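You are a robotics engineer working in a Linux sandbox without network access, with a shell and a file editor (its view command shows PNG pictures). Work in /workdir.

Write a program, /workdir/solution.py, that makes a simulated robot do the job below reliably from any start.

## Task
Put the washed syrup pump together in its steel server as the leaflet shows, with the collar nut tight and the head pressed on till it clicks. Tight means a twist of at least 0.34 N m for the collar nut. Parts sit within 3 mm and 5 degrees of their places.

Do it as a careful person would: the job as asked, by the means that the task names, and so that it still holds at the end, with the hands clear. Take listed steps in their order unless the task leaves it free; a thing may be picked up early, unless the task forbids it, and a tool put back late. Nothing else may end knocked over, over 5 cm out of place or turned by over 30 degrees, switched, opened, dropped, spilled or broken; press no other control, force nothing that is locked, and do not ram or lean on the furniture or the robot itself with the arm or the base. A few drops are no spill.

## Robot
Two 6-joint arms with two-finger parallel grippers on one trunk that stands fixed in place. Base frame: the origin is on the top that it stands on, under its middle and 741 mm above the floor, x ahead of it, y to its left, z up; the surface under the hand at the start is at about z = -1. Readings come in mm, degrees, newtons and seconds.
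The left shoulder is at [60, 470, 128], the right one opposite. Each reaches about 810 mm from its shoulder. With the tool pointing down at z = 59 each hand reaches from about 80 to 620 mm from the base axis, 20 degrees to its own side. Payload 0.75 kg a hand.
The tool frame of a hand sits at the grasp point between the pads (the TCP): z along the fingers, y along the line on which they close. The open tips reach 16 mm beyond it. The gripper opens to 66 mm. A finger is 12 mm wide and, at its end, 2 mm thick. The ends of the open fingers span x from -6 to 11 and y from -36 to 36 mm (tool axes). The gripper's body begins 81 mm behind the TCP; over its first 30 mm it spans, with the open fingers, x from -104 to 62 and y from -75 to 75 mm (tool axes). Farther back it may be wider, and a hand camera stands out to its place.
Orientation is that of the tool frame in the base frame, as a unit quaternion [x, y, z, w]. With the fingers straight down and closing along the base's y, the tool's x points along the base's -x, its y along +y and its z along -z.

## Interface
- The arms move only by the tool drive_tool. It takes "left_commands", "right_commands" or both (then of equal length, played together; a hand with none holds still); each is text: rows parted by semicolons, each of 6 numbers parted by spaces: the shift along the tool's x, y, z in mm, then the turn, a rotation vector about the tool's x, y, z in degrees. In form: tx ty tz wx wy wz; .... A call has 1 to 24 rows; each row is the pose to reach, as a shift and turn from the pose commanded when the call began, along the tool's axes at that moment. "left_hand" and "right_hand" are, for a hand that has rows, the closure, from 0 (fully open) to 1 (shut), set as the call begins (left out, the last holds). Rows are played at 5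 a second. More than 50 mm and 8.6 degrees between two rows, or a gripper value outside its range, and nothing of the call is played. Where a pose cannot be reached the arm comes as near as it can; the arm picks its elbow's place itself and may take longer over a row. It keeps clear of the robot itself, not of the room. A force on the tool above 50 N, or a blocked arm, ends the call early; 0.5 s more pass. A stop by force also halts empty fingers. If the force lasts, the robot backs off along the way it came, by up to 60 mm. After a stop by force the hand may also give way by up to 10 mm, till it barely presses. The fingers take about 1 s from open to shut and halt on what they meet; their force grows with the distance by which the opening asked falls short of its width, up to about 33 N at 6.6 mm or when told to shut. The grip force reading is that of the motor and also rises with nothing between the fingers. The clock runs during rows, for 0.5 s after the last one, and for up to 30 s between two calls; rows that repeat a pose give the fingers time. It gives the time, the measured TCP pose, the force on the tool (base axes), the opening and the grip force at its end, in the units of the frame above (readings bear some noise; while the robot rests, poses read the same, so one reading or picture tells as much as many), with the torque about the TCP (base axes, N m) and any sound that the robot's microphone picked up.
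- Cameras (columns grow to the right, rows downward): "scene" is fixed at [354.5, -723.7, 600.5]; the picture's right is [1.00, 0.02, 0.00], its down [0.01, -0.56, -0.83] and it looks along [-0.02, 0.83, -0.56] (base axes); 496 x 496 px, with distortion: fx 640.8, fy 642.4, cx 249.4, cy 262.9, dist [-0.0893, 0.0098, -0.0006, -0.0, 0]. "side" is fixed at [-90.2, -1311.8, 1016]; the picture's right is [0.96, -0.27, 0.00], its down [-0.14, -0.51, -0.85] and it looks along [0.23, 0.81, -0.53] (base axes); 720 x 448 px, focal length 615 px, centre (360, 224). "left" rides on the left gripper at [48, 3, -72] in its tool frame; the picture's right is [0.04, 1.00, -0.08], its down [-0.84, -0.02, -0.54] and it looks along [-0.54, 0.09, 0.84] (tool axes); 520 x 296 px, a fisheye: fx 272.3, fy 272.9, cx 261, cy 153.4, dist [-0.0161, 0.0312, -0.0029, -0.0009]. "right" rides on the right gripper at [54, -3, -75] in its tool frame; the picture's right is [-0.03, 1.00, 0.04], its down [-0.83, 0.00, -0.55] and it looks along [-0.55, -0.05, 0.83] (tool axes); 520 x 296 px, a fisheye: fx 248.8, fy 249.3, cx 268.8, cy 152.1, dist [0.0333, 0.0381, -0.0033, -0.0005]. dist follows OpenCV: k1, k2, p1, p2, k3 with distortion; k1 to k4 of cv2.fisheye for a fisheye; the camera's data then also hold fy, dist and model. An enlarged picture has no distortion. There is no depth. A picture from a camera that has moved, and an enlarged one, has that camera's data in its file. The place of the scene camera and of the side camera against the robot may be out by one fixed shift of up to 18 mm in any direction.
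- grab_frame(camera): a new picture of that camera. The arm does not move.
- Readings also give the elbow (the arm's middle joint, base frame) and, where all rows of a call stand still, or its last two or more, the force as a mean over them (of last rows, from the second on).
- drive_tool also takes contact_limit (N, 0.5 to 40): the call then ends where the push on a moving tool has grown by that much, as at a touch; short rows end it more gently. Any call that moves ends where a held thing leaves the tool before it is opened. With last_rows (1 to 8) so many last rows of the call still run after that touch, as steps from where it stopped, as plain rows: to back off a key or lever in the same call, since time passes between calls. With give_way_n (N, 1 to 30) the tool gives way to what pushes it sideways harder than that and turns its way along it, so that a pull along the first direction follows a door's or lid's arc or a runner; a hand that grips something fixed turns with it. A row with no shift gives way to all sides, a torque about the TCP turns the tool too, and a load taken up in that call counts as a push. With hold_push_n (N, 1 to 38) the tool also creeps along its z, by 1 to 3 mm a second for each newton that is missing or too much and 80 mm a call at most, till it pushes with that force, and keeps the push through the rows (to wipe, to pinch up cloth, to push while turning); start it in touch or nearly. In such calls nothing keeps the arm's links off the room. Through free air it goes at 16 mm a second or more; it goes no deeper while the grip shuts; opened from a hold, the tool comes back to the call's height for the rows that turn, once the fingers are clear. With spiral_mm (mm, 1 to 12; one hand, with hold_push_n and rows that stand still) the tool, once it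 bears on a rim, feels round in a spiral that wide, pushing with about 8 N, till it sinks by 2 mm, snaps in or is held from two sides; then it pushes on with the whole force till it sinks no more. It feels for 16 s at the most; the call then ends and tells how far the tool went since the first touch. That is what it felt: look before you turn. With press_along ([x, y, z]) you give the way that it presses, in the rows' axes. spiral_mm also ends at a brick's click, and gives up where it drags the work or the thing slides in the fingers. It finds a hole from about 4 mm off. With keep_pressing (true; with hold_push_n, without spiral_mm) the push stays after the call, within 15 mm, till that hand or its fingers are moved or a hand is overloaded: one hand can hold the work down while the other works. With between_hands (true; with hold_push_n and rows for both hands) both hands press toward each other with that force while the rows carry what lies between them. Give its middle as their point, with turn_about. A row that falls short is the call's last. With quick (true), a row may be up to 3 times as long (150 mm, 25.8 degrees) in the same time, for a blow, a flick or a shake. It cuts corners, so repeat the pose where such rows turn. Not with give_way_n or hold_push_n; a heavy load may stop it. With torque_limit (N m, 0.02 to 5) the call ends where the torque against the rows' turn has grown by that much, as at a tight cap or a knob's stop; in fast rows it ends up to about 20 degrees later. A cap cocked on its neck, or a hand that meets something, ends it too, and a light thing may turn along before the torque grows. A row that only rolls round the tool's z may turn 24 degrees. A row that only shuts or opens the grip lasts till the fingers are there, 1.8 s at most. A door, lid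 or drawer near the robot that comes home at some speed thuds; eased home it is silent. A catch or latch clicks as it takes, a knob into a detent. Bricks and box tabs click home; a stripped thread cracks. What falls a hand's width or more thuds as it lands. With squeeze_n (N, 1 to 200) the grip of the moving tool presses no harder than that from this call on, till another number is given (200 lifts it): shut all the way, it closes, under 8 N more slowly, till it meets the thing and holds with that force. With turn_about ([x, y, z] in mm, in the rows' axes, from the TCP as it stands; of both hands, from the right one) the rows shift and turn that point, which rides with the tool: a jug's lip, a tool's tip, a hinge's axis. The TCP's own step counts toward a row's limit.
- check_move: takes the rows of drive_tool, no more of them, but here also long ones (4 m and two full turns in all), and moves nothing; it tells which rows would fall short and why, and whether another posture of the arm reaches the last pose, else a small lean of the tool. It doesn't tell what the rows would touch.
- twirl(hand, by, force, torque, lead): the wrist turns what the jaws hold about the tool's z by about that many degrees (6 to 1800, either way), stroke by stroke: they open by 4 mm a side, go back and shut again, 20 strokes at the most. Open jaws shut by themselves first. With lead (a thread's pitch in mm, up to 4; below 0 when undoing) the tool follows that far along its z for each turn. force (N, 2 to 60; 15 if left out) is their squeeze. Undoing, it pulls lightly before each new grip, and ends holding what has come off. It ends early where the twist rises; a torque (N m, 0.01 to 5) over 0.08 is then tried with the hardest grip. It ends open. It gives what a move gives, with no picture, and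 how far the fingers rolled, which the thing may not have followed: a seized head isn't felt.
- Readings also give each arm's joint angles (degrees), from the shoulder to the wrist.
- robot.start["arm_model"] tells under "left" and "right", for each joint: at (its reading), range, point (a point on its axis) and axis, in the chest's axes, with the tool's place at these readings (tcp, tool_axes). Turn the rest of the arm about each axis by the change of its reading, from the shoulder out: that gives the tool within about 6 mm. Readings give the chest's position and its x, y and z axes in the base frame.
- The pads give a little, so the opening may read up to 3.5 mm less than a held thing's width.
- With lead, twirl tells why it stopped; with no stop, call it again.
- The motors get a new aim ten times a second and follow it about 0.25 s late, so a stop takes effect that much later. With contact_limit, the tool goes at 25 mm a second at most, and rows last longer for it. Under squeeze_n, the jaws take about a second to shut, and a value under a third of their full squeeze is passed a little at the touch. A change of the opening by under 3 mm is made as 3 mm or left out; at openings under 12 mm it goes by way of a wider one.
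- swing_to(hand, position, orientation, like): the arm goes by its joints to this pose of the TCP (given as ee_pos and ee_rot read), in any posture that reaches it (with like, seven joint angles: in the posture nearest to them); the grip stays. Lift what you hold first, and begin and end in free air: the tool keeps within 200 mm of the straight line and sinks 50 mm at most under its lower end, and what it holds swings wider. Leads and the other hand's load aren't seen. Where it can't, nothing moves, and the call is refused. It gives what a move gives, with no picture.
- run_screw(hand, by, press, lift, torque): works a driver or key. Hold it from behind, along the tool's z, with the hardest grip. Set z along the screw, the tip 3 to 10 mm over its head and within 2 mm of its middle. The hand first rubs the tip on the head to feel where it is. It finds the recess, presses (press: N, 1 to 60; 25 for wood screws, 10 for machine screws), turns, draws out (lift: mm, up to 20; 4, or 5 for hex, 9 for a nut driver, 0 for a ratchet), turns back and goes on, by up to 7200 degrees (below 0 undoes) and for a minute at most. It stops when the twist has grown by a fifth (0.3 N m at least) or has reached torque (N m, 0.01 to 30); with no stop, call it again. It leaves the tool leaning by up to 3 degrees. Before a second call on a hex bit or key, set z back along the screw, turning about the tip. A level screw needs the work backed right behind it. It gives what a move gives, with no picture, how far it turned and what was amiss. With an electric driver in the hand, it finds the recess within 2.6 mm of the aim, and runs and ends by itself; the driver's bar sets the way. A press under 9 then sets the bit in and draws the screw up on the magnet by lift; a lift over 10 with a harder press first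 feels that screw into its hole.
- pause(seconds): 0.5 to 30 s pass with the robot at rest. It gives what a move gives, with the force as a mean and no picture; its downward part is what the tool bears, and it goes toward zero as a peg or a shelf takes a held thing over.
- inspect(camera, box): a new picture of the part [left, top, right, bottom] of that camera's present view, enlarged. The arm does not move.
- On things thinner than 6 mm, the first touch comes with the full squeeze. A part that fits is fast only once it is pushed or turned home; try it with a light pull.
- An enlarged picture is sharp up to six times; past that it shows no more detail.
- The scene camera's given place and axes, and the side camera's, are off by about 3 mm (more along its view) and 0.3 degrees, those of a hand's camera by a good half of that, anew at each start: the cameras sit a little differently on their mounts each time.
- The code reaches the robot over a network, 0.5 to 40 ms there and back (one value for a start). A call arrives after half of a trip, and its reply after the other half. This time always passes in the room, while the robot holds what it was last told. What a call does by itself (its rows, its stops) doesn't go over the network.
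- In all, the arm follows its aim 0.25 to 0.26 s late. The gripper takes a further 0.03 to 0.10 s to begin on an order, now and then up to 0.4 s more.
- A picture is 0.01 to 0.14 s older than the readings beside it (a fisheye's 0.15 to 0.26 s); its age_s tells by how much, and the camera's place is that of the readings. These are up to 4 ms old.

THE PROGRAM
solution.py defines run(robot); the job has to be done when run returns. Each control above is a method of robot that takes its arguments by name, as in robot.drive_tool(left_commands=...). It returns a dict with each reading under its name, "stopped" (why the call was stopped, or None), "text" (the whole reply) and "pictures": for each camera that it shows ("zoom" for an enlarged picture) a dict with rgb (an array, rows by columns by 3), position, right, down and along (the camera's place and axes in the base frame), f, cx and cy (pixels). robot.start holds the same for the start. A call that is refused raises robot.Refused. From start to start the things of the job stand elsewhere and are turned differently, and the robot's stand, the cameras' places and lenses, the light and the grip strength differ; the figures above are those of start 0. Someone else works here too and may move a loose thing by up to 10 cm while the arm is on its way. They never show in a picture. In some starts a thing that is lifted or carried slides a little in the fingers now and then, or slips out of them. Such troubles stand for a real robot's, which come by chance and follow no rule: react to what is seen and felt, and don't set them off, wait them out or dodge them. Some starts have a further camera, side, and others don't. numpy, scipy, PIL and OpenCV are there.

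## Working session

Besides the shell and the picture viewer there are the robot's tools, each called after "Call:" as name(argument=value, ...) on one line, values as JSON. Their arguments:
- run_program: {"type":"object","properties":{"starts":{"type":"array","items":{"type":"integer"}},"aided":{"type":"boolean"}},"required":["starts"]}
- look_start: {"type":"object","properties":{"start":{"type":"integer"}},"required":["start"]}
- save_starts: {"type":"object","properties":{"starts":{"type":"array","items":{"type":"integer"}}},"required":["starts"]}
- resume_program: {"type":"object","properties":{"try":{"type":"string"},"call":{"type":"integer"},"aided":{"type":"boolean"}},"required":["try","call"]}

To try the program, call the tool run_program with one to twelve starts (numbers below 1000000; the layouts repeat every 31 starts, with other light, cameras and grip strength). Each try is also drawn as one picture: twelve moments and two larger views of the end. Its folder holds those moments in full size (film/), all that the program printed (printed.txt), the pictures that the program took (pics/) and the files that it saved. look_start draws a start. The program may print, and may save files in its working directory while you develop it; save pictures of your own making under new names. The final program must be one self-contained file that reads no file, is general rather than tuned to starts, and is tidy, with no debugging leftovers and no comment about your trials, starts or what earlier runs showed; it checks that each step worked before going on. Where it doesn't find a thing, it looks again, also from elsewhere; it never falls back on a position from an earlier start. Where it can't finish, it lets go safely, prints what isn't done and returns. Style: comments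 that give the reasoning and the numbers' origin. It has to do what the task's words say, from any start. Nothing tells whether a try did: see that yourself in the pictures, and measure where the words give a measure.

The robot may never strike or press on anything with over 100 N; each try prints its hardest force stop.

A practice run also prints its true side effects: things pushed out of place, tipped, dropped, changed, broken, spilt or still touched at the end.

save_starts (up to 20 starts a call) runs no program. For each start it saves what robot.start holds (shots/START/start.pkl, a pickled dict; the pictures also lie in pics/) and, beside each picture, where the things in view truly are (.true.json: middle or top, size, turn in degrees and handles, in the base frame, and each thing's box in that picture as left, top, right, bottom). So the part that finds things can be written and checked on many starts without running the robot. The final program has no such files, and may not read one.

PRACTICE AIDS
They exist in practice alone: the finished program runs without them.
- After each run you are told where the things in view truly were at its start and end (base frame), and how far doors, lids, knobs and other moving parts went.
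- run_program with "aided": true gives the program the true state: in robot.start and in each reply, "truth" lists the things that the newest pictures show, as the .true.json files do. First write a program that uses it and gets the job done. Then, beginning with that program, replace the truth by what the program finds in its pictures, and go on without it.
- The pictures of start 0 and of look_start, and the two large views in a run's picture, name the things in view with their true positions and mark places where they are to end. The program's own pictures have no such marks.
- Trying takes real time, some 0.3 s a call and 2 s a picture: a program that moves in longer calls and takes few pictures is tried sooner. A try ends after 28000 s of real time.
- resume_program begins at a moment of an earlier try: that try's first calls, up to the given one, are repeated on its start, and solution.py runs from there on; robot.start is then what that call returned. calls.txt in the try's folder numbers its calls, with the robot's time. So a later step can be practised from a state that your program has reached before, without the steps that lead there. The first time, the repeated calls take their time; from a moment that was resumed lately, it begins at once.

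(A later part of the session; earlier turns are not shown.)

```bash
cd /workdir && sed -n 1,430p src/p7_job.py
```

```text
# ---------------------------------------------------------------------------------------------
# The job
# ---------------------------------------------------------------------------------------------

class Job:
    """Finds, takes and seats the parts one by one, and checks each before the next."""

    # Tool places (x, y, yaw, lean) of the left hand whose views cover its half of the table twice.
    LOOKOUTS = ((220, 380, -10, -6), (340, 400, -90, -15), (400, 250, -60, 20), (330, 150, -90, 8), (200, 200, 0, -6))
    ATTEMPTS = 8
    TIGHT = 0.34      # N m, as the task asks
    NUT_HOME = 19.2   # the tight nut's height on the lid
    PITCH = 2.0       # of its thread

    def __init__(self, robot):
        self.scene = Scene(robot.start)
        self.arms = {hand: Arm(robot, self.scene, hand) for hand in HANDS}
        self.plan, self.eyes = Planner(self.scene), Eyes(robot, self.scene)
        self.arm = self.arms["left"]   # the one at work; the other is parked
        self.fastened = set()          # the nut once it is tight, the head once it has clicked

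    # ----- moving -----

    def travel(self, arm, goal):
        legs = self.plan.route(arm.hand, goal)
        for leg in legs:
            if leg is legs[-1] or norm(step_between(arm.pose, leg[-1])) > 3:
                arm.follow([self.scene.joints_at(arm.hand, pose) for pose in leg], rest=3 if leg is legs[-1] else 1)

    def park(self, arm):
        side = np.sign(SHOULDER[arm.hand][1])
        pose = frame(pointing_down(side * 25, 10), SHOULDER[arm.hand] + (220, side * 100, 170))
        if norm(step_between(arm.pose, pose)) > 20:
            self.travel(arm, pose)

    def use(self, hand):
        if self.arm.hand != hand:
            self.park(self.arm)
        self.arm = self.arms[hand]
        return self.arm

    def carried(self):
        """The part that a hand holds, or None. That hand is put to work, since the other may have been searching."""
        self.use(next(filter(self.scene.held_by, HANDS), self.arm.hand))
        return self.scene.held_by(self.arm.hand)

    def rise(self, arm, top, more=25):
        """Lift the fingertips straight up past a height, and then as much more as the reach allows."""
        clear = top + 6 - lowest_tip(arm.pose, arm.opening)
        if clear > 0:
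            arm.glide(shifted(arm.pose, clear * UP), step=12)
        arm.glide(self.plan.within_reach(arm.hand, shifted(arm.pose, more * UP)), step=20)

    # ----- finding -----

    def views(self, height=335):
        """Views of the whole table: the scene camera's, and those of the empty hands."""
        yield self.eyes.view("scene")
        for hand in HANDS:
            if not self.scene.held_by(hand):
                arm, side = self.use(hand), np.sign(SHOULDER[hand][1])
                arm.grip(FULL_OPENING)
                for x, y, yaw, lean in self.LOOKOUTS:
                    lookout = frame(pointing_down(side * yaw, lean), (x, side * y, height))
                    if self.plan.room(hand, lookout, FULL_OPENING) > 0:
                        with contextlib.suppress(NoWay):
                            self.travel(arm, self.plan.within_reach(hand, lookout))
                            yield self.eyes.view(hand)

    def survey(self):
        """Map the parts and all else on the table."""
        for hand in HANDS:
            self.park(self.use(hand))
        missing, views = [name for name in PARTS if name not in self.scene.parent], []
        for view in self.views():
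            self.eyes.search(view, missing)
            views.append(view)
        self.plan.clutter = Relief(self.scene, views)
        if "server" in missing:
            self.need("server")

    def wider_views(self):
        """Views for finding a part again: from where the hand is, from above that, from everywhere, from close by."""
        arm, self.eyes.doubtful, visited = self.arm, [], []
        yield self.eyes.view(arm.hand)
        yield self.eyes.view("scene")
        self.rise(arm, self.scene.table, max(0, 270 - arm.pose[2, 3]))
        if not self.scene.held_by(arm.hand):
            arm.grip(FULL_OPENING)
        yield self.eyes.view(arm.hand)
        self.park(arm)
        yield from self.views()
        for _, place in sorted(self.eyes.doubtful, key=lambda pair: -pair[0]):
            if all(norm(place - other) > 40 for other in visited):
                visited.append(place)
                self.look_from(place, overhead=False)
                yield self.eyes.view(self.arm.hand)
        yield from self.views(height=250)

    def find(self, name):
        """Search the table for a part. Tells whether it was found."""
        if name != "server":   # the seats hang on the server, so it stays on the map till it is found anew
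            self.scene.forget(name)
        missing = [name]
        for view in self.wider_views():
            self.eyes.search(view, missing)
            lying = view.lying(name, self.plan.clutter) if missing and name in TOPPLED else []
            if not missing or any(self.eyes.confirm(view, name, pose, True) for _, pose in lying):
                self.plan.clutter.clear(self.scene)
                return True
        return False

    def need(self, name):
        if not self.find(name):
            raise GiveUp(f"the {name} cannot be found")

    def behold(self, arm, name):
        if not self.eyes.look(arm.hand, name)[name]:
            raise Lost(name)

    def check_server(self, fits):
        if not self.eyes.server_stays(fits):
            raise Lost("server")

    def look_from(self, point, overhead):
        """Bring a camera to where it sees a point, best that of the hand at work."""
        for hand in sorted(HANDS, key=lambda hand: hand != self.arm.hand):
            pose = self.plan.viewpoint(hand, point, overhead)
            if pose is not None and not self.scene.held_by(hand):
                self.use(hand).grip(FULL_OPENING)
                self.travel(self.arm, pose)
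                return

    def overview(self):
        """Go to where the whole server shows, and fit it with all that is in it."""
        stack = self.scene.stack("server")
        top = self.eyes.skin(*stack)[:, 2].max() - self.scene.table
        self.look_from(self.scene.points("server", (top + SHAPES["server"].height) / 2 * UP), overhead=False)
        self.check_server(self.eyes.look(self.arm.hand, *(name for name in stack if name in PLAIN_PARTS)))

    # ----- taking -----

    def holds(self, arm, name):
        """The soft pads make the opening read up to 3.5 mm less than the part's width."""
        grasp, scale = grasp_of(name), self.scene.scale
        return grasp.waist * scale - 4.5 < arm.opening < grasp.width * scale + 2

    def entered(self, name):
        """Whether a part is some millimetres into its seat."""
        offset = self.scene.pose(name)[:3, 3] - self.plan.entry_place(name)
        return offset[2] < -3 and norm(offset[:2]) < 8 and (name != "lid" or tilt_of(self.scene.pose(name)) < 2.5)

    def close_on(self, name, arm, axes, at):
        """Go to a part and shut the fingers on it."""
        scene, plan, grasp = self.scene, self.plan, grasp_of(name)
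        planned, pad, before = scene.pose(name)[:3, 3], (PAD_X, 0, grasp.depth), scene.snapshot()

        def goal(back=0.0):
            pose = plan.tool_on(name, axes, at)
            return shifted(pose, -back * pose[:3, 2])

        def check():
            if name == "spring":   # a far picture may have mixed up its coils
                scene.loosen(name, [2, 2, 0, 0, 0, 2])
            if not self.eyes.look(arm.hand, name)[name] or norm(scene.pose(name)[:3, 3] - planned) > 12:
                scene.revert(before)   # or its move would count as an error of the arm
                raise Lost(name)

        arm.grip(plan.opening_for(name))
        above = goal(plan.BACK_OFF + 30)
        self.travel(arm, plan.within_reach(arm.hand, shifted(above, max(0, 135 - above[2, 3]) * UP)))
        view = self.eyes.view(arm.hand)
        self.eyes.search(view, [])
        if view.picture.holds(scene.middle_in(view.picture, name)[0], 25):
            check()
        # Someone may move it while the hand comes, so the last look is from just above it.
        for back in (plan.BACK_OFF, 23):
            arm.glide(goal(back), step=25)
            check()
        arm.glide(goal(10), step=10)
        arm.settle(goal(5), pad, np.array([1.5, 1.5, 2, 2, 2, 3]), tries=3)
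        arm.settle(goal(), pad, np.array([1.0, 1.0, 1.0, 2, 2, 3]), tries=5)
        arm.grip(0, grasp.force)
        if not self.holds(arm, name):
            raise Trouble(f"the fingers missed the {name}")

    def take(self, name, hand, *way):
        scene, arm, planned = self.scene, self.use(hand), self.plan.tool_on(name, *way)
        try:
            self.close_on(name, arm, *way)
        except Trouble:
            self.plan.failed.append((hand, planned))
            raise
        held = inverse(arm.pose) @ scene.pose(name)
        held[1, 3] -= apply(held, pinched(name, held))[1]   # the fingers centre it
        droop = tilt_of(scene.pose(name)) / 10   # a part that lay may swing down between the pads
        scene.put(name, arm.hand, held, [1.2, 0.3, 1.2, 1.2, 2.5 + droop, 1.5], pinched(name, held))
        if not self.entered(name):
            arm.glide(shifted(arm.pose, 30 * UP), step=12)
        self.behold(arm, name)

    def lean_and_twist(self, name):
        return lean_and_twist(self.scene.relative(name))

    def check_grip(self, arm, name):
        self.eyes.doubt_grip(name)
        self.behold(arm, name)

    def set_down(self, name, arm):
        """Put the held part on a free spot, for the other hand or for another grip."""
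        scene, stand = self.scene, self.plan.stand_for(arm.hand, name, self.scene.relative(name))
        if stand is None:
            raise Trouble(f"no place to put the {name} down")

        def goal(height):
            return shifted(holder(scene.relative(name), stand), (scene.table + height) * UP)

        self.travel(arm, goal(25))
        self.eyes.search(self.eyes.view(arm.hand), [])
        self.check_grip(arm, name)
        arm.glide(goal(6), step=10)
        arm.settle(goal(4), scene.relative(name)[:3, 3], np.array([3, 3, 2, 1, 1, 4.0]))
        arm.press(goal(-4), 7)
        arm.relax()
        level = holder(scene.relative(name), stand) @ scene.relative(name)
        pose = nudged(level, step_between(level, scene.pose(name)) * (1, 1, 0, 0, 0, 1))
        arm.grip(self.plan.opening_for(name))
        scene.put(name, "table", pose, [2, 2, 0, 0, 0, 3])
        self.rise(arm, self.eyes.skin(name)[:, 2].max())
        self.behold(arm, name)

    def choose_ball(self):
        """The balls are alike. The one that is harder to get at waits till the table is clearer."""
        if (self.scene.parent.get("inlet ball", "table") == "table"
                and self.plan.grip_cost("outlet ball") < self.plan.grip_cost("inlet ball") - 0.5):
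            self.scene.swap("inlet ball", "outlet ball")

    def drag_server(self):
        """If the server shuts a part in, drag it aside while it is empty. Pushed higher up, it would tip."""
        scene, shift = self.scene, self.plan.server_shift()
        if shift is None:
            return
        _, hand, *way = self.plan.wall_grip(shift)
        arm = self.use(hand)
        self.close_on("server", arm, *way)
        start = arm.pose
        arm.glide(shifted(start, shift), step=4, free=False)
        arm.press(shifted(arm.pose, -10 * UP), 5)
        arm.relax()
        scene.nominal["server"] = shifted(scene.nominal["server"], (arm.pose - start)[:3, 3] * (1, 1, 0))
        scene.shaken(4)
        arm.grip(self.plan.opening_for("server"))
        self.rise(arm, scene.table + SHAPES["server"].height)
        self.overview()

    def make_room(self, name):
        """Free a part that is hemmed in, by putting its neighbour elsewhere."""
        blocker = self.plan.blocker(name)
        way = blocker and self.plan.relay(blocker)
        if way:
            self.take(blocker, *way)
            self.set_down(blocker, self.arm)

    def fetch(self, name):
        """Get a part into a hand that can seat it."""
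        if self.carried() not in (None, name):
            self.set_down(self.carried(), self.arm)
        if name in ("lid", "inlet ball") and self.scene.parent.get(name) not in HANDS:
            self.choose_ball()
        if self.scene.stack("server") == ["server"] and not self.carried():
            self.drag_server()
        for _ in range(4):
            if name not in self.scene.parent:
                self.need(name)
            if self.scene.parent[name] == "table" and self.plan.grip_cost(name) == 10:
                self.make_room(name)
            if self.scene.parent[name] not in HANDS:
                self.take(name, *self.plan.way_for(name))
            if self.entered(name) or self.plan.place_yaw(self.arm.hand, name, *self.lean_and_twist(name))[0] < np.inf:
                return
            self.set_down(name, self.arm)
        raise Trouble(f"no grip on the {name} suits its seat")

    # ----- seating -----

    def aim(self, name, place, yaw):
        """The tool's pose at which the held part is upright at the place; lid and spout square to the server."""
        square = wrap(heading(self.scene.pose("server")[:, 0]) - self.lean_and_twist(name)[1] - yaw, 90)
        return holder(self.scene.relative(name), frame(rot_z(yaw + square * (name in SQUARED)), place))

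    def check_mouth(self, arm, name):
        """See the held part and the mouth in one picture, so that the arm's error drops out.

        The lid hides its mouth; there the other parts on the table serve as landmarks.
        """
        mouth = SEATS[name].mouth
        if name == "lid":
            fits = self.eyes.see_all(self.eyes.view(arm.hand).picture, [name])
        else:
            skin = shape_of(mouth).skin
            top = self.scene.points(mouth, skin[skin[:, 2] > skin[:, 2].max() - 25])
            fits = self.eyes.look(arm.hand, name, mouth, points=np.vstack([self.eyes.skin(name), top]), margin=14)
            self.check_server(fits)
        if not fits[name]:
            raise Lost(name)

    def bring(self, name, arm):
        """Carry the held part over its seat, by way of a place nearby from which the mouth shows well."""
        plan, seat, hand = self.plan, SEATS[name], arm.hand
        yaw = plan.place_yaw(hand, name, *self.lean_and_twist(name))[1]

        def above(height):
            return self.aim(name, plan.entry_place(name, height + seat.lip), yaw)

        poses = [plan.within_reach(hand, shifted(above(22), rot_z(yaw) @ (ahead, aside, 0)))
                 for ahead in (-70, -40, -15, 12, 35) for aside in (0, -20, 20, -45, 45, -75, 75, -105, 105)]
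        seen = np.array([self.eyes.top_seen(hand, pose, seat.mouth) for pose in poses])
        costs = [plan.carry_cost(hand, pose) + norm(step_between(above(22), pose)) / 45 for pose in poses]
        self.travel(arm, poses[np.argmin(costs - 6 * seen / max(seen.max(), 1))])
        self.scene.shaken()
        self.check_grip(arm, name)
        self.eyes.see_all(self.eyes.view(hand).picture, [seat.mouth])
        if name == "lid":
            self.behold(arm, "server")
        else:
            self.check_mouth(arm, name)
        if norm(step_between(arm.pose, above(22))) > 45:
            arm.glide(above(22), step=15)
        arm.glide(above(12), step=15)
        if seat.lip:
            self.check_mouth(arm, name)
        return yaw

    def enter(self, name, arm):
        """Line the held part up and lower it into its seat. If it lands on the rim, try beside."""
        plan, seat, yaw = self.plan, SEATS[name], self.bring(name, arm)
        slack = seat.slack * np.array([1, 1, 3, 2, 2, 2 if name in SQUARED else 10])
        lowest = (plan.release_place(name) - plan.entry_place(name))[2]
        beside = 2.4 if name == "lid" else 1.3   # the lid is lined up without its mouth in sight
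        asides, nudge = [np.zeros(3), *circle(beside, 0, 6)], np.zeros(3)
        while asides:
            aside = asides.pop(0)

            def goal(height):
                return self.aim(name, plan.entry_place(name, max(height, lowest)) + aside, yaw)

            arm.glide(goal(5), step=10)
            for looks in range(4):
                self.eyes.doubt_grip(name, 0.2)
                self.check_mouth(arm, name)
                lip = apply(self.scene.relative(name), seat.lip * UP)
                miss = arm.miss(goal(3), lip)
                if norm(miss) > 12:
                    raise Trouble(f"the {name} has shifted")
                if looks and norm(miss / slack) < 1.3:
                    break
                arm.settle(goal(3), lip, slack)
            if lowest > 0:
                return
            if arm.glide(goal(-4), step=4, free=False):
                raise Trouble(arm.reply["stopped"])
            if not arm.press(goal(-5), seat.force) or name == "plunger":   # its seal drags from 4.7 mm on
                self.eyes.doubt_grip(name)   # on the rim it may have tipped or slid in the fingers instead
                self.check_mouth(arm, name)
                if self.entered(name):
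                    return
            nudge += arm.reply[arm.hand + "_force"]   # the rim's chamfer pushes toward the middle
            asides.sort(key=lambda aside: -aside @ nudge)
            self.scene.shaken()
            self.eyes.doubt_grip(name)
        raise Trouble(f"the {name} does not go in")

    def left_in_seat(self, name):
        """Put a part on the map where it stays when let go: the plunger and the head stick, the others drop."""
        scene, seat = self.scene, SEATS[name]
        held = inverse(scene.pose(seat.parent)) @ scene.pose(name)
        height = held[2, 3] / scene.scale
        height = max(seat.rest, height) if name in STICKING else min(seat.rest, height + 1)
        scene.put(name, seat.parent, frame(rot_z(heading(held[:, 0])), height * UP), [0.5, 0.5, 2, 1.2, 1.2, 2])
        scene.shaken()

    def press_plunger(self, arm):
        """Its seal drags with up to 28 N all the way down; the spring then stops it short."""
        goal = self.aim("plunger", self.plan.release_place("plunger"), arm.yaw)
        arm.press(shifted(goal, 6 * UP), 36)
        arm.press(goal, np.clip(arm.push + 9, 18, 38))
        arm.relax()
        self.eyes.doubt_grip("plunger")
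        self.eyes.look(arm.hand, "plunger")

    def release_pose(self, name, arm):
        """The fingertips stay above the mouth. If they opened in the cylinder's bore, they would lift it out."""
        pose = self.aim(name, self.plan.release_place(name), arm.yaw)
        too_deep = self.plan.entry_place(name, 1.5)[2] - lowest_tip(pose, arm.opening)
        return shifted(pose, max(0, too_deep) * (name in FAINT_PARTS) * UP)

    def seat(self, name, arm):
        arm.heard.clear()
        if not self.entered(name):
            self.enter(name, arm)
        if name == "head":
            self.press_head(arm)
        elif name == "plunger":
            self.press_plunger(arm)
        elif arm.press(self.release_pose(name, arm), SEATS[name].force):
            arm.relax()
        elif name == "lid":   # it is pushed past its seat, so something has to be felt there
            raise Lost("server")
        if not self.holds(arm, name):
            raise Trouble(f"the {name} slipped out")
        self.left_in_seat(name)
        arm.grip(20 if name == "inlet ball" else self.plan.opening_for(name))   # less than the bore just below
        if name == "nut":
            self.tighten(arm)
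        self.rise(arm, self.eyes.skin(*self.scene.stack("server"))[:, 2].max())

    def measure(self, name):
        """Look for a part in its seat, from a better place if need be. Tells whether it shows there."""
        if name in FAINT_PARTS:
            self.look_from(self.plan.entry_place(name), overhead=True)
            self.scene.loosen(name, [1, 1, 0, 0, 0, 0])
            fits = self.eyes.look(self.arm.hand, name, SEATS[name].mouth)
            self.check_server(fits)
            return bool(fits[name])
        self.eyes.see_all(self.eyes.view(self.arm.hand).picture)
        sure = name != "nut" and self.eyes.look(self.arm.hand, name)[name].sure   # the nut may have turned the server
        if name in STICKING and not sure:
            self.scene.loosen(name, [0, 0, 15, 0, 0, 0])
```

```bash
cd /workdir && sed -n 431,900p src/p7_job.py
```

```text
        if name == "head" or not sure:   # the spout is judged against the server's sides, so they have to show
            self.overview()
        return sure or bool(self.eyes.look(self.arm.hand, name)[name])

    def check_seat(self, name):
        scene, seat, expected, hand = self.scene, SEATS[name], self.scene.relative(name), self.arm.hand
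        if not self.measure(name) and not self.find(name):
            # It was let go in its seat, so glare or a dark bore may hide it.
            print(f"The {name} shows neither in its seat nor on the table; it is taken to be in.")
            scene.put(name, seat.parent, expected, [1, 1, 1, 0, 0, 0])
        if name in STICKING and scene.parent[name] == seat.parent and self.stands_proud(name):
            self.press_on_top(name, self.use(hand))
            self.measure(name)
        if name in scene.PLAY and self.seated(name):
            scene.pin(name, self.NUT_HOME if name == "nut" else seat.rest)

    def stands_proud(self, name):
        """Whether a part in the server is not all the way down. One that is shows within 1.5 mm."""
        if name == "head":
            return name not in self.fastened or self.scene.pose(name)[2, 3] > self.plan.head_place()[2] + 2.3
        return self.scene.relative(name)[2, 3] > SEATS[name].rest + 2.3

    def seated(self, name):
        """Whether a part sits in its place. The head shows the plunger's play most, so it decides on that."""
        scene = self.scene
        if scene.parent.get(name) != SEATS[name].parent or name == "nut" and name not in self.fastened:
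            return False
        if name in FAINT_PARTS:
            return True
        pose = scene.pose(name)
        if name == "head":
            askew = wrap(heading(pose[:, 0]) - heading(scene.pose("server")[:, 0]), 90)
            true = norm((pose[:3, 3] - self.plan.head_place())[:2]) < 2 and np.hypot(tilt_of(pose), askew) < 3
        else:
            true = norm(scene.relative(name)[:2, 3]) < 3 and tilt_of(pose) < (2.5 if name == "lid" else 5)
        return true and not self.stands_proud(name) and scene.relative(name)[2, 3] > SEATS[name].rest - 12

    # ----- the nut -----

    def swing(self, arm, by, step, sink=(0, 0)):
        """Joint readings that turn the tool about the neck's axis, while it sinks from and to."""
        axis, start = frame(position=self.scene.points("lid", 30 * UP)), arm.pose
        turns = np.linspace((0, sink[0]), (by, sink[1]), int(abs(by) / step) + 2)[1:]
        return [self.scene.joints_at(arm.hand, axis @ frame(rot_z(angle), -depth * UP) @ inverse(axis) @ start)
                for angle, depth in turns]

    def swing_open(self, arm, yaw):
        outward = heading(arm.pose[:3, 3] - SHOULDER[arm.hand])
        arm.relax()
        arm.grip(FULL_OPENING)
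        arm.follow(self.swing(arm, wrap(yaw - outward) - wrap(arm.yaw - outward), 8))

    def regrip_nut(self, arm, yaw, lean):
        self.swing_open(arm, yaw)
        self.scene.shaken()
        self.scene.loosen("nut", [0.1, 0.1, 1, 0.2, 0.2, 0])
        self.check_server(self.eyes.look(arm.hand, "nut", margin=40))
        arm.settle(self.plan.tool_at("nut", self.scene.pose("nut")[:3, 3], pointing_down(yaw, lean)),
                   (PAD_X, 0, GRASPS["nut"].depth), np.array([0.8, 0.8, 1.5, 1, 1, 5]))
        arm.grip(0)

    def nut_nearly_home(self):
        return self.scene.relative("nut")[2, 3] < self.NUT_HOME + 2.8

    def run_down(self, arm, by, easy):
        """Turn the nut on by one stroke. Tells whether the twist rose over those read while it ran easily.

        On a slippery table the server would turn along at a twist too small to feel, so near the
        thread's end the hand bears down a little.
        """
        dip = 3.0 * self.nut_nearly_home()
        path = self.swing(arm, -by, 4, (dip, dip + 0.3 + self.PITCH * by / 360))
        for first in range(0, len(path), 8):
            stopped = arm.follow(path[first:first + 8], free=False, rest=2, torque_limit=0.2)
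            if stopped or arm.twist > np.median(easy) + 0.14:
                self.scene.loosen("server", [1, 1, 0, 0, 0, 10])
                return True
            easy.append(arm.twist)
        return False

    def twist_home(self, arm, wanted):
        """Wind up the soft wrist step by step. Tells whether the mean of three readings got to that twist.

        Pressing down keeps the server from turning along, so the push grows from step to step.
        """
        top, twists = arm.pose[2, 3], [0, 0, 0]
        arm.press(shifted(arm.pose, -4 * UP), 10)
        axis = arm.command @ inverse(arm.pose) @ frame(position=self.scene.points("lid", 30 * UP))
        while len(twists) < 28 and np.mean(twists[-3:]) < wanted:
            if top - arm.pose[2, 3] > 7 or len(twists) > 9 and max(twists) < 0.18:
                break   # the pads have slid down, or the nut still runs freely
            push, by = np.clip(3 * len(twists), 13, 29), -1.5 * (twists[-1] < wanted + 0.02)
            sink = np.clip((push - arm.push) / 4, -1, 2.5)
            arm.play([axis @ frame(rot_z(by), -sink * UP) @ inverse(axis) @ arm.command] * 3)
            twists.append(arm.twist)
        arm.relax()
        self.scene.loosen("server", [1, 1, 0, 0, 0, len(twists) / 1.5])
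        return np.mean(twists[-3:]) >= wanted

    def tighten(self, arm):
        """Run the nut down its thread of about three turns, and twist it tight.

        The reading holds the wrist's friction too, about 0.1 N m, and 0.08 more is kept as a margin.
        Where the server turns along before that, the margin comes down step by step.
        """
        came, came_yaw, easy, wanted = arm.pose, arm.yaw, [0.1], self.TIGHT + 0.18
        lean, first, last = self.plan.stroke(arm.hand)
        for _ in range(int(7 * 360 / (first - last))):
            self.regrip_nut(arm, first, lean)
            if self.run_down(arm, first - last, easy):   # the joints' friction can end a stroke too
                self.regrip_nut(arm, min(first, (first + last) / 2 + 20), lean)
                if self.nut_nearly_home():
                    if self.twist_home(arm, wanted):
                        self.fastened.add("nut")
                        break
                    wanted = max(wanted - 0.02, self.TIGHT + np.median(easy) + 0.03)
        self.swing_open(arm, came_yaw)
        arm.glide(frame(came[:3, :3], arm.pose[:3, 3] + 5 * UP))

    # ----- the head -----

    def clicked(self, arm):
        if any("snap" in sound or "click" in sound for sound in arm.heard):
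            self.fastened.add("head")
        return "head" in self.fastened

    def press_head(self, arm):
        """Push the held head on till it clicks, then centre it, since the plunger has play."""
        goal = self.aim("head", self.plan.head_place() - 5 * UP, arm.yaw)
        if not self.clicked(arm):
            arm.press(goal, 33, lambda: self.clicked(arm))
            arm.relax()
        self.check_grip(arm, "head")
        self.eyes.see_all(self.eyes.view(arm.hand).picture)
        if self.clicked(arm):
            place = np.r_[self.plan.head_place()[:2], self.scene.pose("head")[2, 3] - 0.5]
            arm.glide(self.aim("head", place, arm.yaw), free=False)

    def press_on_top(self, name, arm):
        """Where the pads slide before a part is home, press it with the fingertips.

        They stand 13 mm apart, so that they bear on the hollow plunger's rim.
        """
        scene, outward = self.scene, heading(self.scene.pose(name)[:3, 3] - SHOULDER[arm.hand])

        def touch(lean, above):
            axes = pointing_down(outward, lean)
            return frame(axes, scene.points(name, (shape_of(name).height + above) * UP) - axes @ (PAD_X, 0, TIP_Z))

        lean = min(self.plan.LEANS, key=lambda lean: self.plan.strain(arm.hand, [touch(lean, 25)]) + lean / 20)
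        arm.grip(13)
        self.travel(arm, touch(lean, 25))
        self.behold(arm, name)
        arm.glide(touch(lean, 6), step=10)
        arm.settle(touch(lean, 4), (PAD_X, 0, TIP_Z), np.array([1, 1, 2, 3, 3, 5.0]))
        way, awaited = scene.relative(name)[2, 3] - SEATS[name].rest, name == "head" and not self.clicked(arm)
        arm.press(touch(lean, -way - 8), 36, lambda: awaited and self.clicked(arm))
        arm.relax()
        if name == "head":
            self.clicked(arm)
        scene.put(name, SEATS[name].parent, shifted(scene.relative(name), -way * UP), [0.5, 0.5, 3, 1.2, 1.2, 2])
        scene.shaken()
        self.rise(arm, touch(lean, 0)[2, 3])
        arm.grip(FULL_OPENING)

    # ----- the whole -----

    def recover(self, trouble):
        """Get the hand clear after a trouble, and bring the map up to date."""
        scene, arm = self.scene, self.arm
        arm.relax()
        arm.play([arm.command] * 4)   # time for the fingers to shut, if the part has left them
        name = scene.held_by(arm.hand)
        if name and self.entered(name) and (name in STICKING or not self.holds(arm, name)):
            self.left_in_seat(name)   # a pull on what sticks would lift the pump out
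        elif name and not self.holds(arm, name):
            scene.forget(name)
        if not scene.held_by(arm.hand):
            arm.grip(min(FULL_OPENING, arm.opening + 18 * (not isinstance(trouble, Bump))))
        self.rise(arm, scene.table, 50)
        if isinstance(trouble, Bump):
            self.need("server")
        elif isinstance(trouble, Lost) and scene.parent.get(trouble.name) not in HANDS:
            self.need(trouble.name)

    def install(self, name):
        if not self.seated(name):
            self.fetch(name)
            self.seat(name, self.arm)
        self.check_seat(name)
        if not self.seated(name):
            raise Trouble(f"the {name} does not sit right")

    def persist(self, step, *arguments):
        """Do a step, and after a trouble again from where things stand then."""
        trouble = None
        for _ in range(self.ATTEMPTS):
            try:
                if trouble:
                    self.recover(trouble)
                return step(*arguments)
            except Trouble as new:
                trouble = new
        raise GiveUp(trouble)

    def leave(self):
        """Stand what is still in the hand on the table, unless it is in its seat, and park."""
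        self.arm.relax()
        name, arm = self.carried(), self.arm
        if name and not self.entered(name):
            self.set_down(name, arm)
        else:
            self.scene.forget(name)
            arm.grip(min(FULL_OPENING, arm.opening + 18))
            self.rise(arm, self.scene.table, 60)
        self.park(arm)


def run(robot):
    job, todo = Job(robot), list(PARTS[1:])
    try:
        job.persist(job.survey)
        while todo:
            job.persist(job.install, todo[0])
            todo.pop(0)
    except Exception as trouble:   # whatever ends the job, the hand still has to let go
        print(f"Not done: {', '.join(todo)} ({trouble}).")
    try:
        job.leave()
    except (Trouble, robot.Refused) as trouble:
        print(f"The hand is not parked ({trouble}).")
```

```bash
cd /workdir && cat src/p6_find.py
```

```text
# ---------------------------------------------------------------------------------------------
# Looking: finding the parts, and what else stands on the table
# ---------------------------------------------------------------------------------------------

# Each shape's colour, and points of it that show that colour however it is turned.
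LOOKS = {
    "server": ("dark", circle(30, 97, 8)), "closed": ("plain", circle(45, 100, 12)),
    "lid": ("plain", circle(45, 10, 12)), "cylinder": ("plain", np.linspace(10 * UP, 95 * UP, 8)),
    "ball": ("busy", circle(3, 6.35, 6)), "spring": ("busy", np.vstack([circle(8, 12, 5), circle(8, 32, 5)])),
    "plunger": ("plain", np.linspace(5 * UP, 95 * UP, 8)), "nut": ("dark", circle(19, 22, 8)),
    "ring": ("red", circle(11, 12, 8)), "head": ("orange", circle(14, 28, 8)),
}
# Plain parts come first: they correct the camera's place, and their pixels need no other explanation.
PLAIN_PARTS = ("server", "head", "ring", "nut", "lid", "cylinder", "plunger")
FAINT_PARTS = ("spring", "inlet ball", "outlet ball")


class View:
    """A picture with its pixels sorted by colour.

    Colours count against the green table's own, which takes out the camera's cast. Where that tone
    is not known yet, it is taken from points that mostly show bare table.
    """

    def __init__(self, scene, picture, bare, table_tone=None):
        self.scene, self.picture = scene, picture
        blurred = cv2.GaussianBlur(picture.rgb.astype(np.float32), (0, 0), 1.0)
        red, green, blue = np.log(blurred + 4).transpose(2, 0, 1)
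        tones = np.dstack([red - green, blue - green, green])
        self.table_tone = self.commonest_green(tones, bare) if table_tone is None else table_tone
        redder, bluer, lighter = (tones - self.table_tone).transpose(2, 0, 1)
        # Grey and white things are about 0.12 redder than the table. Mirrors show by contrast alone.
        contrast = cv2.morphologyEx(green, cv2.MORPH_GRADIENT, np.ones((3, 3)))
        self.table = ((abs(redder) < 0.055) & (abs(bluer) < 0.08) & (lighter > -0.7) & (contrast < 0.09)
                      & (blurred.min(axis=2) < 240))
        plain = ~self.table & (abs(redder - 0.1) < 0.22) & (abs(bluer - 0.05) < 0.3)
        self.colours = {"plain": plain, "dark": plain & (lighter < -0.2), "grey": plain & (bluer < 0.25),
                        "busy": plain & (contrast > 0.06), "red": (redder > 0.35) & (bluer > -0.3),
                        "orange": (redder > 0.18) & (bluer < -0.1)}

    def commonest_green(self, tones, points):
        pixels = self.pixels(points[~self.scene.hidden(self.picture, points)])
        tones = self.picture.lookup(tones, pixels[self.picture.holds(pixels)])
        if not len(tones):
            return np.full(3, np.inf)   # so nothing counts as table
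        return np.median(tones[tones[:, 0] <= np.percentile(tones[:, 0], 60)], axis=0)

    def pixels(self, points):
        return self.picture.project(apply(inverse(self.scene.eye(self.picture)), points))

    def shows(self, mask, points):
        pixels = self.pixels(points)
        return self.picture.holds(pixels, 1) & self.picture.lookup(mask, pixels)

    def likely_spots(self, name, mask, body, around):
        """Free spots on the table at which these points of a part's body would show in the mask."""
        scene, shape = self.scene, shape_of(name)
        spots = table_grid((50, -640), (700, 640), np.clip(shape.radius / 8, 1.5, 4), scene.table).reshape(-1, 3)
        spots = spots[self.shows(mask, spots + body[0]) | self.shows(mask, spots + body[len(body) // 2])]
        spots = spots[self.shows(mask, spots[:, None] + body).mean(axis=1) > 0.6]
        for other, parent in scene.parent.items():
            if parent == "table" and other != name:
                apart = norm(spots - scene.pose(other)[:3, 3], axis=1)
                spots = spots[apart > 0.9 * (shape.girth + shape_of(other).girth)]
        # A part printed on a leaflet has no table round it.
        spots = spots[self.shows(self.table, spots[:, None] + around).mean(axis=1) > 0.15]
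        return spots[~scene.hidden(self.picture, spots + body.mean(axis=0), scene.stack(name))]

    def outline_scores(self, shape, spots, pose):
        """For a part in this pose at each of some nearby spots, how much of its outline lies on edges."""
        scale, eye, middle = self.scene.scale, self.scene.eye(self.picture), spots.mean(axis=0)
        points, tangents, _ = shape.edges(apply(inverse(pose), eye[:3, 3] - middle) / scale)
        every = slice(None, None, len(points) // 60 + 1)
        points, tangents = apply(pose, scale * points[every]), tangents[every] @ pose[:3, :3].T
        normals = self.picture.normals(apply(inverse(eye), middle + points), tangents @ eye[:3, :3])
        pixels = self.picture.project(apply(inverse(eye), spots[:, None] + points))
        return (self.picture.holds(pixels)
                * np.exp(-0.5 * (self.picture.edge_distance(pixels, normals) / 1.5) ** 2)).mean(axis=1)

    def best_poses(self, shape, candidates):
        """The four likeliest (score, pose) from candidates: a pose, its spots and how well their colours suit."""
        found, best = [], []
        for pose, spots, merit in candidates:
            tiles = np.floor(spots[:, :2] / 60) @ (1, 100)   # within a tile the same edges show
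            for tile in np.unique(tiles):
                near = spots[tiles == tile]
                scores = 0.4 * merit[tiles == tile] + 0.6 * self.outline_scores(shape, near, pose)
                found += [(scores[k], shifted(pose, near[k])) for k in np.argsort(-scores)[:40] if scores[k] > 0.55]
        for score, pose in sorted(found, key=lambda pair: -pair[0]):
            if len(best) < 4 and all(norm((pose - other)[:3, 3]) > 2 * shape.girth for _, other in best):
                best.append((score, pose))
        return best

    def merit(self, mask, spots, body, around):
        """For a part at each spot, how much of its body shows in the mask, and how much round it is table."""
        return (self.shows(mask, spots[:, None] + body).mean(axis=1)
                + self.shows(self.table, spots[:, None] + around).mean(axis=1)) / 2

    def standing(self, name):
        """Where a part seems to stand."""
        kind = "closed" if len(self.scene.stack(name)) > 1 else name.split()[-1]
        shape, mask, body = SHAPES[kind], self.colours[LOOKS[kind][0]], self.scene.scale * LOOKS[kind][1]
        around = circle(shape.girth + 8, 0, 16)
        spots = self.likely_spots(name, mask, body, around)
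        merit = self.merit(mask, spots, body, around)
        yaws = range(0, shape.period, 5) if shape.period and name in PLAIN_PARTS else [0]
        return self.best_poses(shape, [(frame(rot_z(yaw)), spots, merit) for yaw in yaws])

    def lying(self, name, clutter):
        """Where a part seems to lie on its side. The bulk of the other things is left out, since some look like it."""
        shape, mask, rest = SHAPES[name], self.colours[LOOKS[name][0]], toppled(name, self.scene.scale)
        beside = [(0, side * (shape.girth + 6), z) for side in (1, -1) for z in np.linspace(0, shape.height, 6)]
        middle = circle(shape.girth / 2, TOPPLED[name][1], 8)
        spots = self.likely_spots(name, mask, middle, circle(shape.height / 2 + 8, 0, 16))
        spots, candidates = spots[clutter.distance(spots) > -10], []
        for yaw in range(0, 360, 6):
            pose = frame(rot_z(yaw)) @ rest
            merit = self.merit(mask, spots, apply(pose, LOOKS[name][1]), apply(pose, beside))
            candidates.append((pose, spots[merit > 0.68], merit[merit > 0.68]))
        return self.best_poses(shape, candidates)


def widened(cells, steps):
    """A mask grown by that many cells, or shrunk if they are below zero."""
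    if steps < 0:
        return ~widened(~cells, -steps)
    return cv2.distanceTransform(np.uint8(~cells), cv2.DIST_L2, 5) <= steps


class Relief:
    """The height of all that stands on the table besides the pump's parts."""

    CELL, LOW, HIGH = 5.0, (0, -760), (860, 760)
    SMALL, TALL = 110, 295   # no other thing, and no leaflet, is higher
    SLANT = 17.0             # a leaflet's face leans back by this much

    def __init__(self, scene, views):
        self.grid = grid = table_grid(self.LOW, self.HIGH, self.CELL, scene.table)
        bare = np.any([view.shows(view.table, grid) for view in views], axis=0)
        covered, grey = np.zeros_like(bare), np.zeros(bare.shape)
        for view in views:
            explained = widened(scene.hidden(view.picture, grid.reshape(-1, 3)).reshape(bare.shape), 2.5)
            covered |= view.shows(~view.table, grid) & ~explained & ~bare
            # Glare makes a coloured thing grey in a view or two, so the views vote.
            mask = view.colours["grey"]
            grey += ~explained * (1.0 * view.shows(mask, grid) - view.shows(~mask, grid))
        covered &= widened(widened(covered, -1), 1.5)   # specks are deep shadow
        # A thing is no higher than the lowest line of sight that passes over it to the table.
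        levels = np.arange(self.CELL, self.SMALL + 1, self.CELL)
        columns = grid[covered][:, None] + levels[:, None] * UP
        clear = np.any([view.shows(view.table, columns) for view in views], axis=0)
        clear[:, -1] = True
        self.heights = np.zeros(bare.shape)
        self.heights[covered] = levels[clear.argmax(axis=1)]
        # Only a leaflet covers a grey or white patch 130 mm wide. Its corners lie 19 cells from that core.
        core = widened(widened(widened((grey > 0) & ~bare, 4), -4) & ~bare, -13) & (grid[..., 0] > 350)
        self.raise_leaflets(widened(core, 22) & widened(widened(~bare, -1.5), 2.5) & ~bare, bare)
        self.clear(scene)

    def raise_leaflets(self, cells, bare):
        """They stand upright all round, but slant back from a straight side of over 300 mm."""
        points, border = self.grid[cells], self.grid[cells & np.roll(bare, 1, axis=0)]
        heights = np.full(len(points), float(self.TALL))
        for _ in range(4):   # two leaflets, and the table's far edge on either side
            sides = []
            for yaw in np.arange(-70, 70, 0.5):
                depths = border @ rot_z(yaw)[:, 0]
                on_line = abs(depths[:, None] - depths) < self.CELL
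                sides += [(row.sum(), yaw, row) for row in on_line[np.argsort(on_line.sum(axis=1))[-1:]]]
            if not sides:
                break
            _, yaw, on_line = max(sides, key=lambda side: side[0])
            side, local = border[on_line] @ rot_z(yaw), points @ rot_z(yaw)
            border = border[~on_line]
            if len(np.unique(side[:, 1] // 10)) > 30:
                depths = local[:, 0] - side[:, 0].mean() + self.CELL
                behind = (depths > -self.CELL) & (abs(local[:, 1, None] - side[:, 1]).min(axis=1) < 30)
                heights[behind] = np.clip(depths[behind] / np.tan(np.radians(self.SLANT)), 10, heights[behind])
        self.heights[cells] = heights

    def clear(self, scene):
        """Leave out the parts that are known by now, and work out the distances."""
        for name, parent in scene.parent.items():
            if parent == "table":
                local = apply(inverse(scene.pose(name)), self.grid.reshape(-1, 3)) / scene.scale
                gaps = np.min([shape_of(name).distance(local + z * UP) for z in (8, 20)], axis=0)
                self.heights[gaps.reshape(self.heights.shape) < 9] = 0
        solid = self.heights[..., None] > np.arange(0, self.TALL + 70, self.CELL)
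        self.field = self.CELL * np.where(solid, 0.5 - distance_transform_edt(solid),
                                          distance_transform_edt(~solid) - 0.5).astype(np.float32)

    def distance(self, points):
        return map_coordinates(self.field, ((points - self.grid[0, 0]) / self.CELL).T, order=1, mode="nearest")


class Eyes:
    """Takes the pictures and feeds them to the filter."""

    def __init__(self, robot, scene):
        self.robot, self.scene, self.table_tones = robot, scene, {}
        self.doubtful = []   # sightings that call for a closer look: (share of the outline, place)
        self.lenses = {camera: Picture(camera, data) for camera, data in robot.start["pictures"].items()}
        for hand in HANDS:
            scene.see(self.lenses[hand], hand)   # the fingers tell how the camera sits on its bracket

    def view(self, camera):
        data = self.robot.grab_frame(camera=camera)["pictures"][camera]
        middle = table_grid((100, -400), (450, 400), 8, self.scene.table).reshape(-1, 3)
        view = View(self.scene, Picture(camera, data, self.scene.q.get(camera)), middle, self.table_tones.get(camera))
        self.table_tones[camera] = view.table_tone
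        return view

    def zoom(self, camera, points, margin=8):
        """An enlarged picture that holds these points, or None if the camera does not see them."""
        lens = self.lenses[camera]
        pixels = lens.project(apply(inverse(self.scene.eye(lens)), points))
        pixels = pixels[lens.holds(pixels, -25)]
        if not len(pixels):
            return None
        middle = (pixels.min(axis=0) + pixels.max(axis=0)) / 2
        half = max(np.ptp(pixels, axis=0).max() / 2 + margin, lens.size[0] / 12)   # sharp up to six times
        low, high = np.maximum(middle - half, 0), np.minimum(middle + half, lens.size)
        reply = self.robot.inspect(camera=camera, box=[int(v) for v in (*low, *high)])
        return Picture(camera, reply["pictures"]["zoom"])

    def skin(self, *names):
        return np.vstack([self.scene.points(name, shape_of(name).skin) for name in names])

    def top_seen(self, hand, pose, name):
        """How many edge samples of a part's top the hand's camera would see from a pose."""
        scene, lens, now = self.scene, self.lenses[hand], self.scene.q[hand]
        scene.q[hand] = scene.joints_at(hand, pose)
        points = apply(scene.eye(lens), scene.samples(lens, name, scene.state)[1])
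        scene.q[hand] = now
        return np.sum(points[:, 2] > self.skin(name)[:, 2].max() - 5)

    def doubt_grip(self, name, times=1.0):
        """A held part may slide between the pads and turn about their axis."""
        middle = pinched(name, self.scene.relative(name))
        self.scene.loosen(name, times * np.array([1.0, 0.1, 1.0, 0.7, 2.0, 1.0]), middle)

    def insist(self, picture, name):
        """Fit a part. If it is not quite where expected, allow for a knock or a slide."""
        scene, before = self.scene, self.scene.snapshot()
        fit = scene.see(picture, name)
        if fit.sure or fit.samples < 50:
            return fit
        first = scene.snapshot()
        scene.revert(before)
        if scene.parent[name] in HANDS:
            self.doubt_grip(name, 4)
        elif scene.parent[name] == "table":
            scene.loosen(name, [6, 6, 0, 0, 0, 10])
        else:
            scene.loosen(name, [1, 1, 5, 2, 2, 5])
            scene.shaken(4)
        scene.doubt_arm(picture.camera, 3)
        second = scene.see(picture, name)
        if second.sure:
            return second
        scene.revert(first)
        return fit

    def see_all(self, picture, named=()):
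        """Fit the named parts and the plain ones that show as well, those with most edges first."""
        scene = self.scene
        counts = {name: len(scene.samples(picture, name, scene.state)[1])
                  for name in scene.parent if name in PLAIN_PARTS or name in named}
        return {name: self.insist(picture, name) if name in named else scene.see(picture, name, surprise=3.5)
                for name in sorted(counts, key=lambda name: (name in FAINT_PARTS, -counts[name]))
                if counts[name] >= 40 or name in named}

    def look(self, camera, *names, points=None, margin=10):
        """Fit parts in an enlarged picture of them, or of these points."""
        picture = self.zoom(camera, self.skin(*names) if points is None else points, margin)
        return dict.fromkeys(names, Fit()) if picture is None else self.see_all(picture, names)

    def server_stays(self, fits):
        """Whether these fits leave the server where the map has it. All the parts in it have a say."""
        fits = [fits[name] for name in self.scene.stack("server") if name in fits and name in PLAIN_PARTS]
        samples = sum(fit.samples for fit in fits)
        return samples < 60 or sum(fit.share * fit.samples for fit in fits) > 0.42 * samples

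    def stands_in(self, view, enlarged, name):
        """Whether a part surely shows in an enlarged piece of a view. Of the server, the parts in it count too."""
        scene, place = self.scene, self.scene.pose(name)[:3, 3]
        fit = scene.see(enlarged, name)
        if fit:
            self.doubtful.append((fit.share, place))
        if name in PLAIN_PARTS:
            return fit.sure or any(scene.see(enlarged, part).sure
                                   for part in scene.stack(name)[1:] if part in PLAIN_PARTS)
        # A bolt's head looks like a ball, but has no table close round it. The enlarged picture has its own cast.
        near = table_grid(place[:2] - 60, place[:2] + 60, 3, scene.table).reshape(-1, 3)
        close = View(scene, enlarged, near[view.shows(view.table, near)])
        around = scene.points(name, circle(shape_of(name).girth + 4, 6))
        return fit.sure and close.shows(close.table, around).mean() > 0.2

    def confirm(self, view, name, pose, anew):
        """Check a sighting in an enlarged picture, and keep it if it holds."""
        scene, picture, before = self.scene, view.picture, self.scene.snapshot()
        middle = scene.scale * shape_of(name).height / 2 * UP
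        pixel = view.pixels(apply(pose, middle))
        twins = [other for other, parent in scene.parent.items()
                 if other != name and parent == "table" and shape_of(other) is shape_of(name)]
        if any(scene.sighted(picture, twin, pixel).surprise < 3 for twin in twins):
            return False
        if anew:
            if name == "server" and name in scene.parent:   # keep its sides as they were counted
                turned = heading(scene.pose(name)[:, 0]) - heading(pose[:, 0])
                pose = pose @ frame(rot_z(turned - wrap(turned, 90)))
            propped = 3.0 * (tilt_of(pose) > 60)   # a toppled part may lie with one end on something low
            doubt = [150, 150, propped, propped, propped, 5 if name in PLAIN_PARTS else 12]
            scene.put(name, "table", shifted(pose, -scene.table * UP), doubt, middle)
        guess = scene.sighted(picture, name, pixel)
        if guess.surprise < 4:
            scene.state, scene.spread = guess.state, guess.spread
            enlarged = self.zoom(picture.camera, self.skin(name))
            if enlarged is not None and self.stands_in(view, enlarged, name):
                return True
        scene.revert(before)
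        return False

    def search(self, view, missing):
        """Look for the missing parts, and strike those found off the list. The others correct the map."""
        scene = self.scene
        for name in (*PLAIN_PARTS, *FAINT_PARTS):
            if name in missing:
                if any(self.confirm(view, name, pose, True) for _, pose in view.standing(name)):
                    missing.remove(name)
            elif name in PLAIN_PARTS and scene.parent.get(name) == "table":
                if not view.picture.holds(scene.middle_in(view.picture, name)[0]):
                    continue
                if scene.doubt_in(view.picture, name) < 4:
                    scene.see(view.picture, name)
                else:
                    any(self.confirm(view, name, pose, False) for _, pose in view.standing(name))
```

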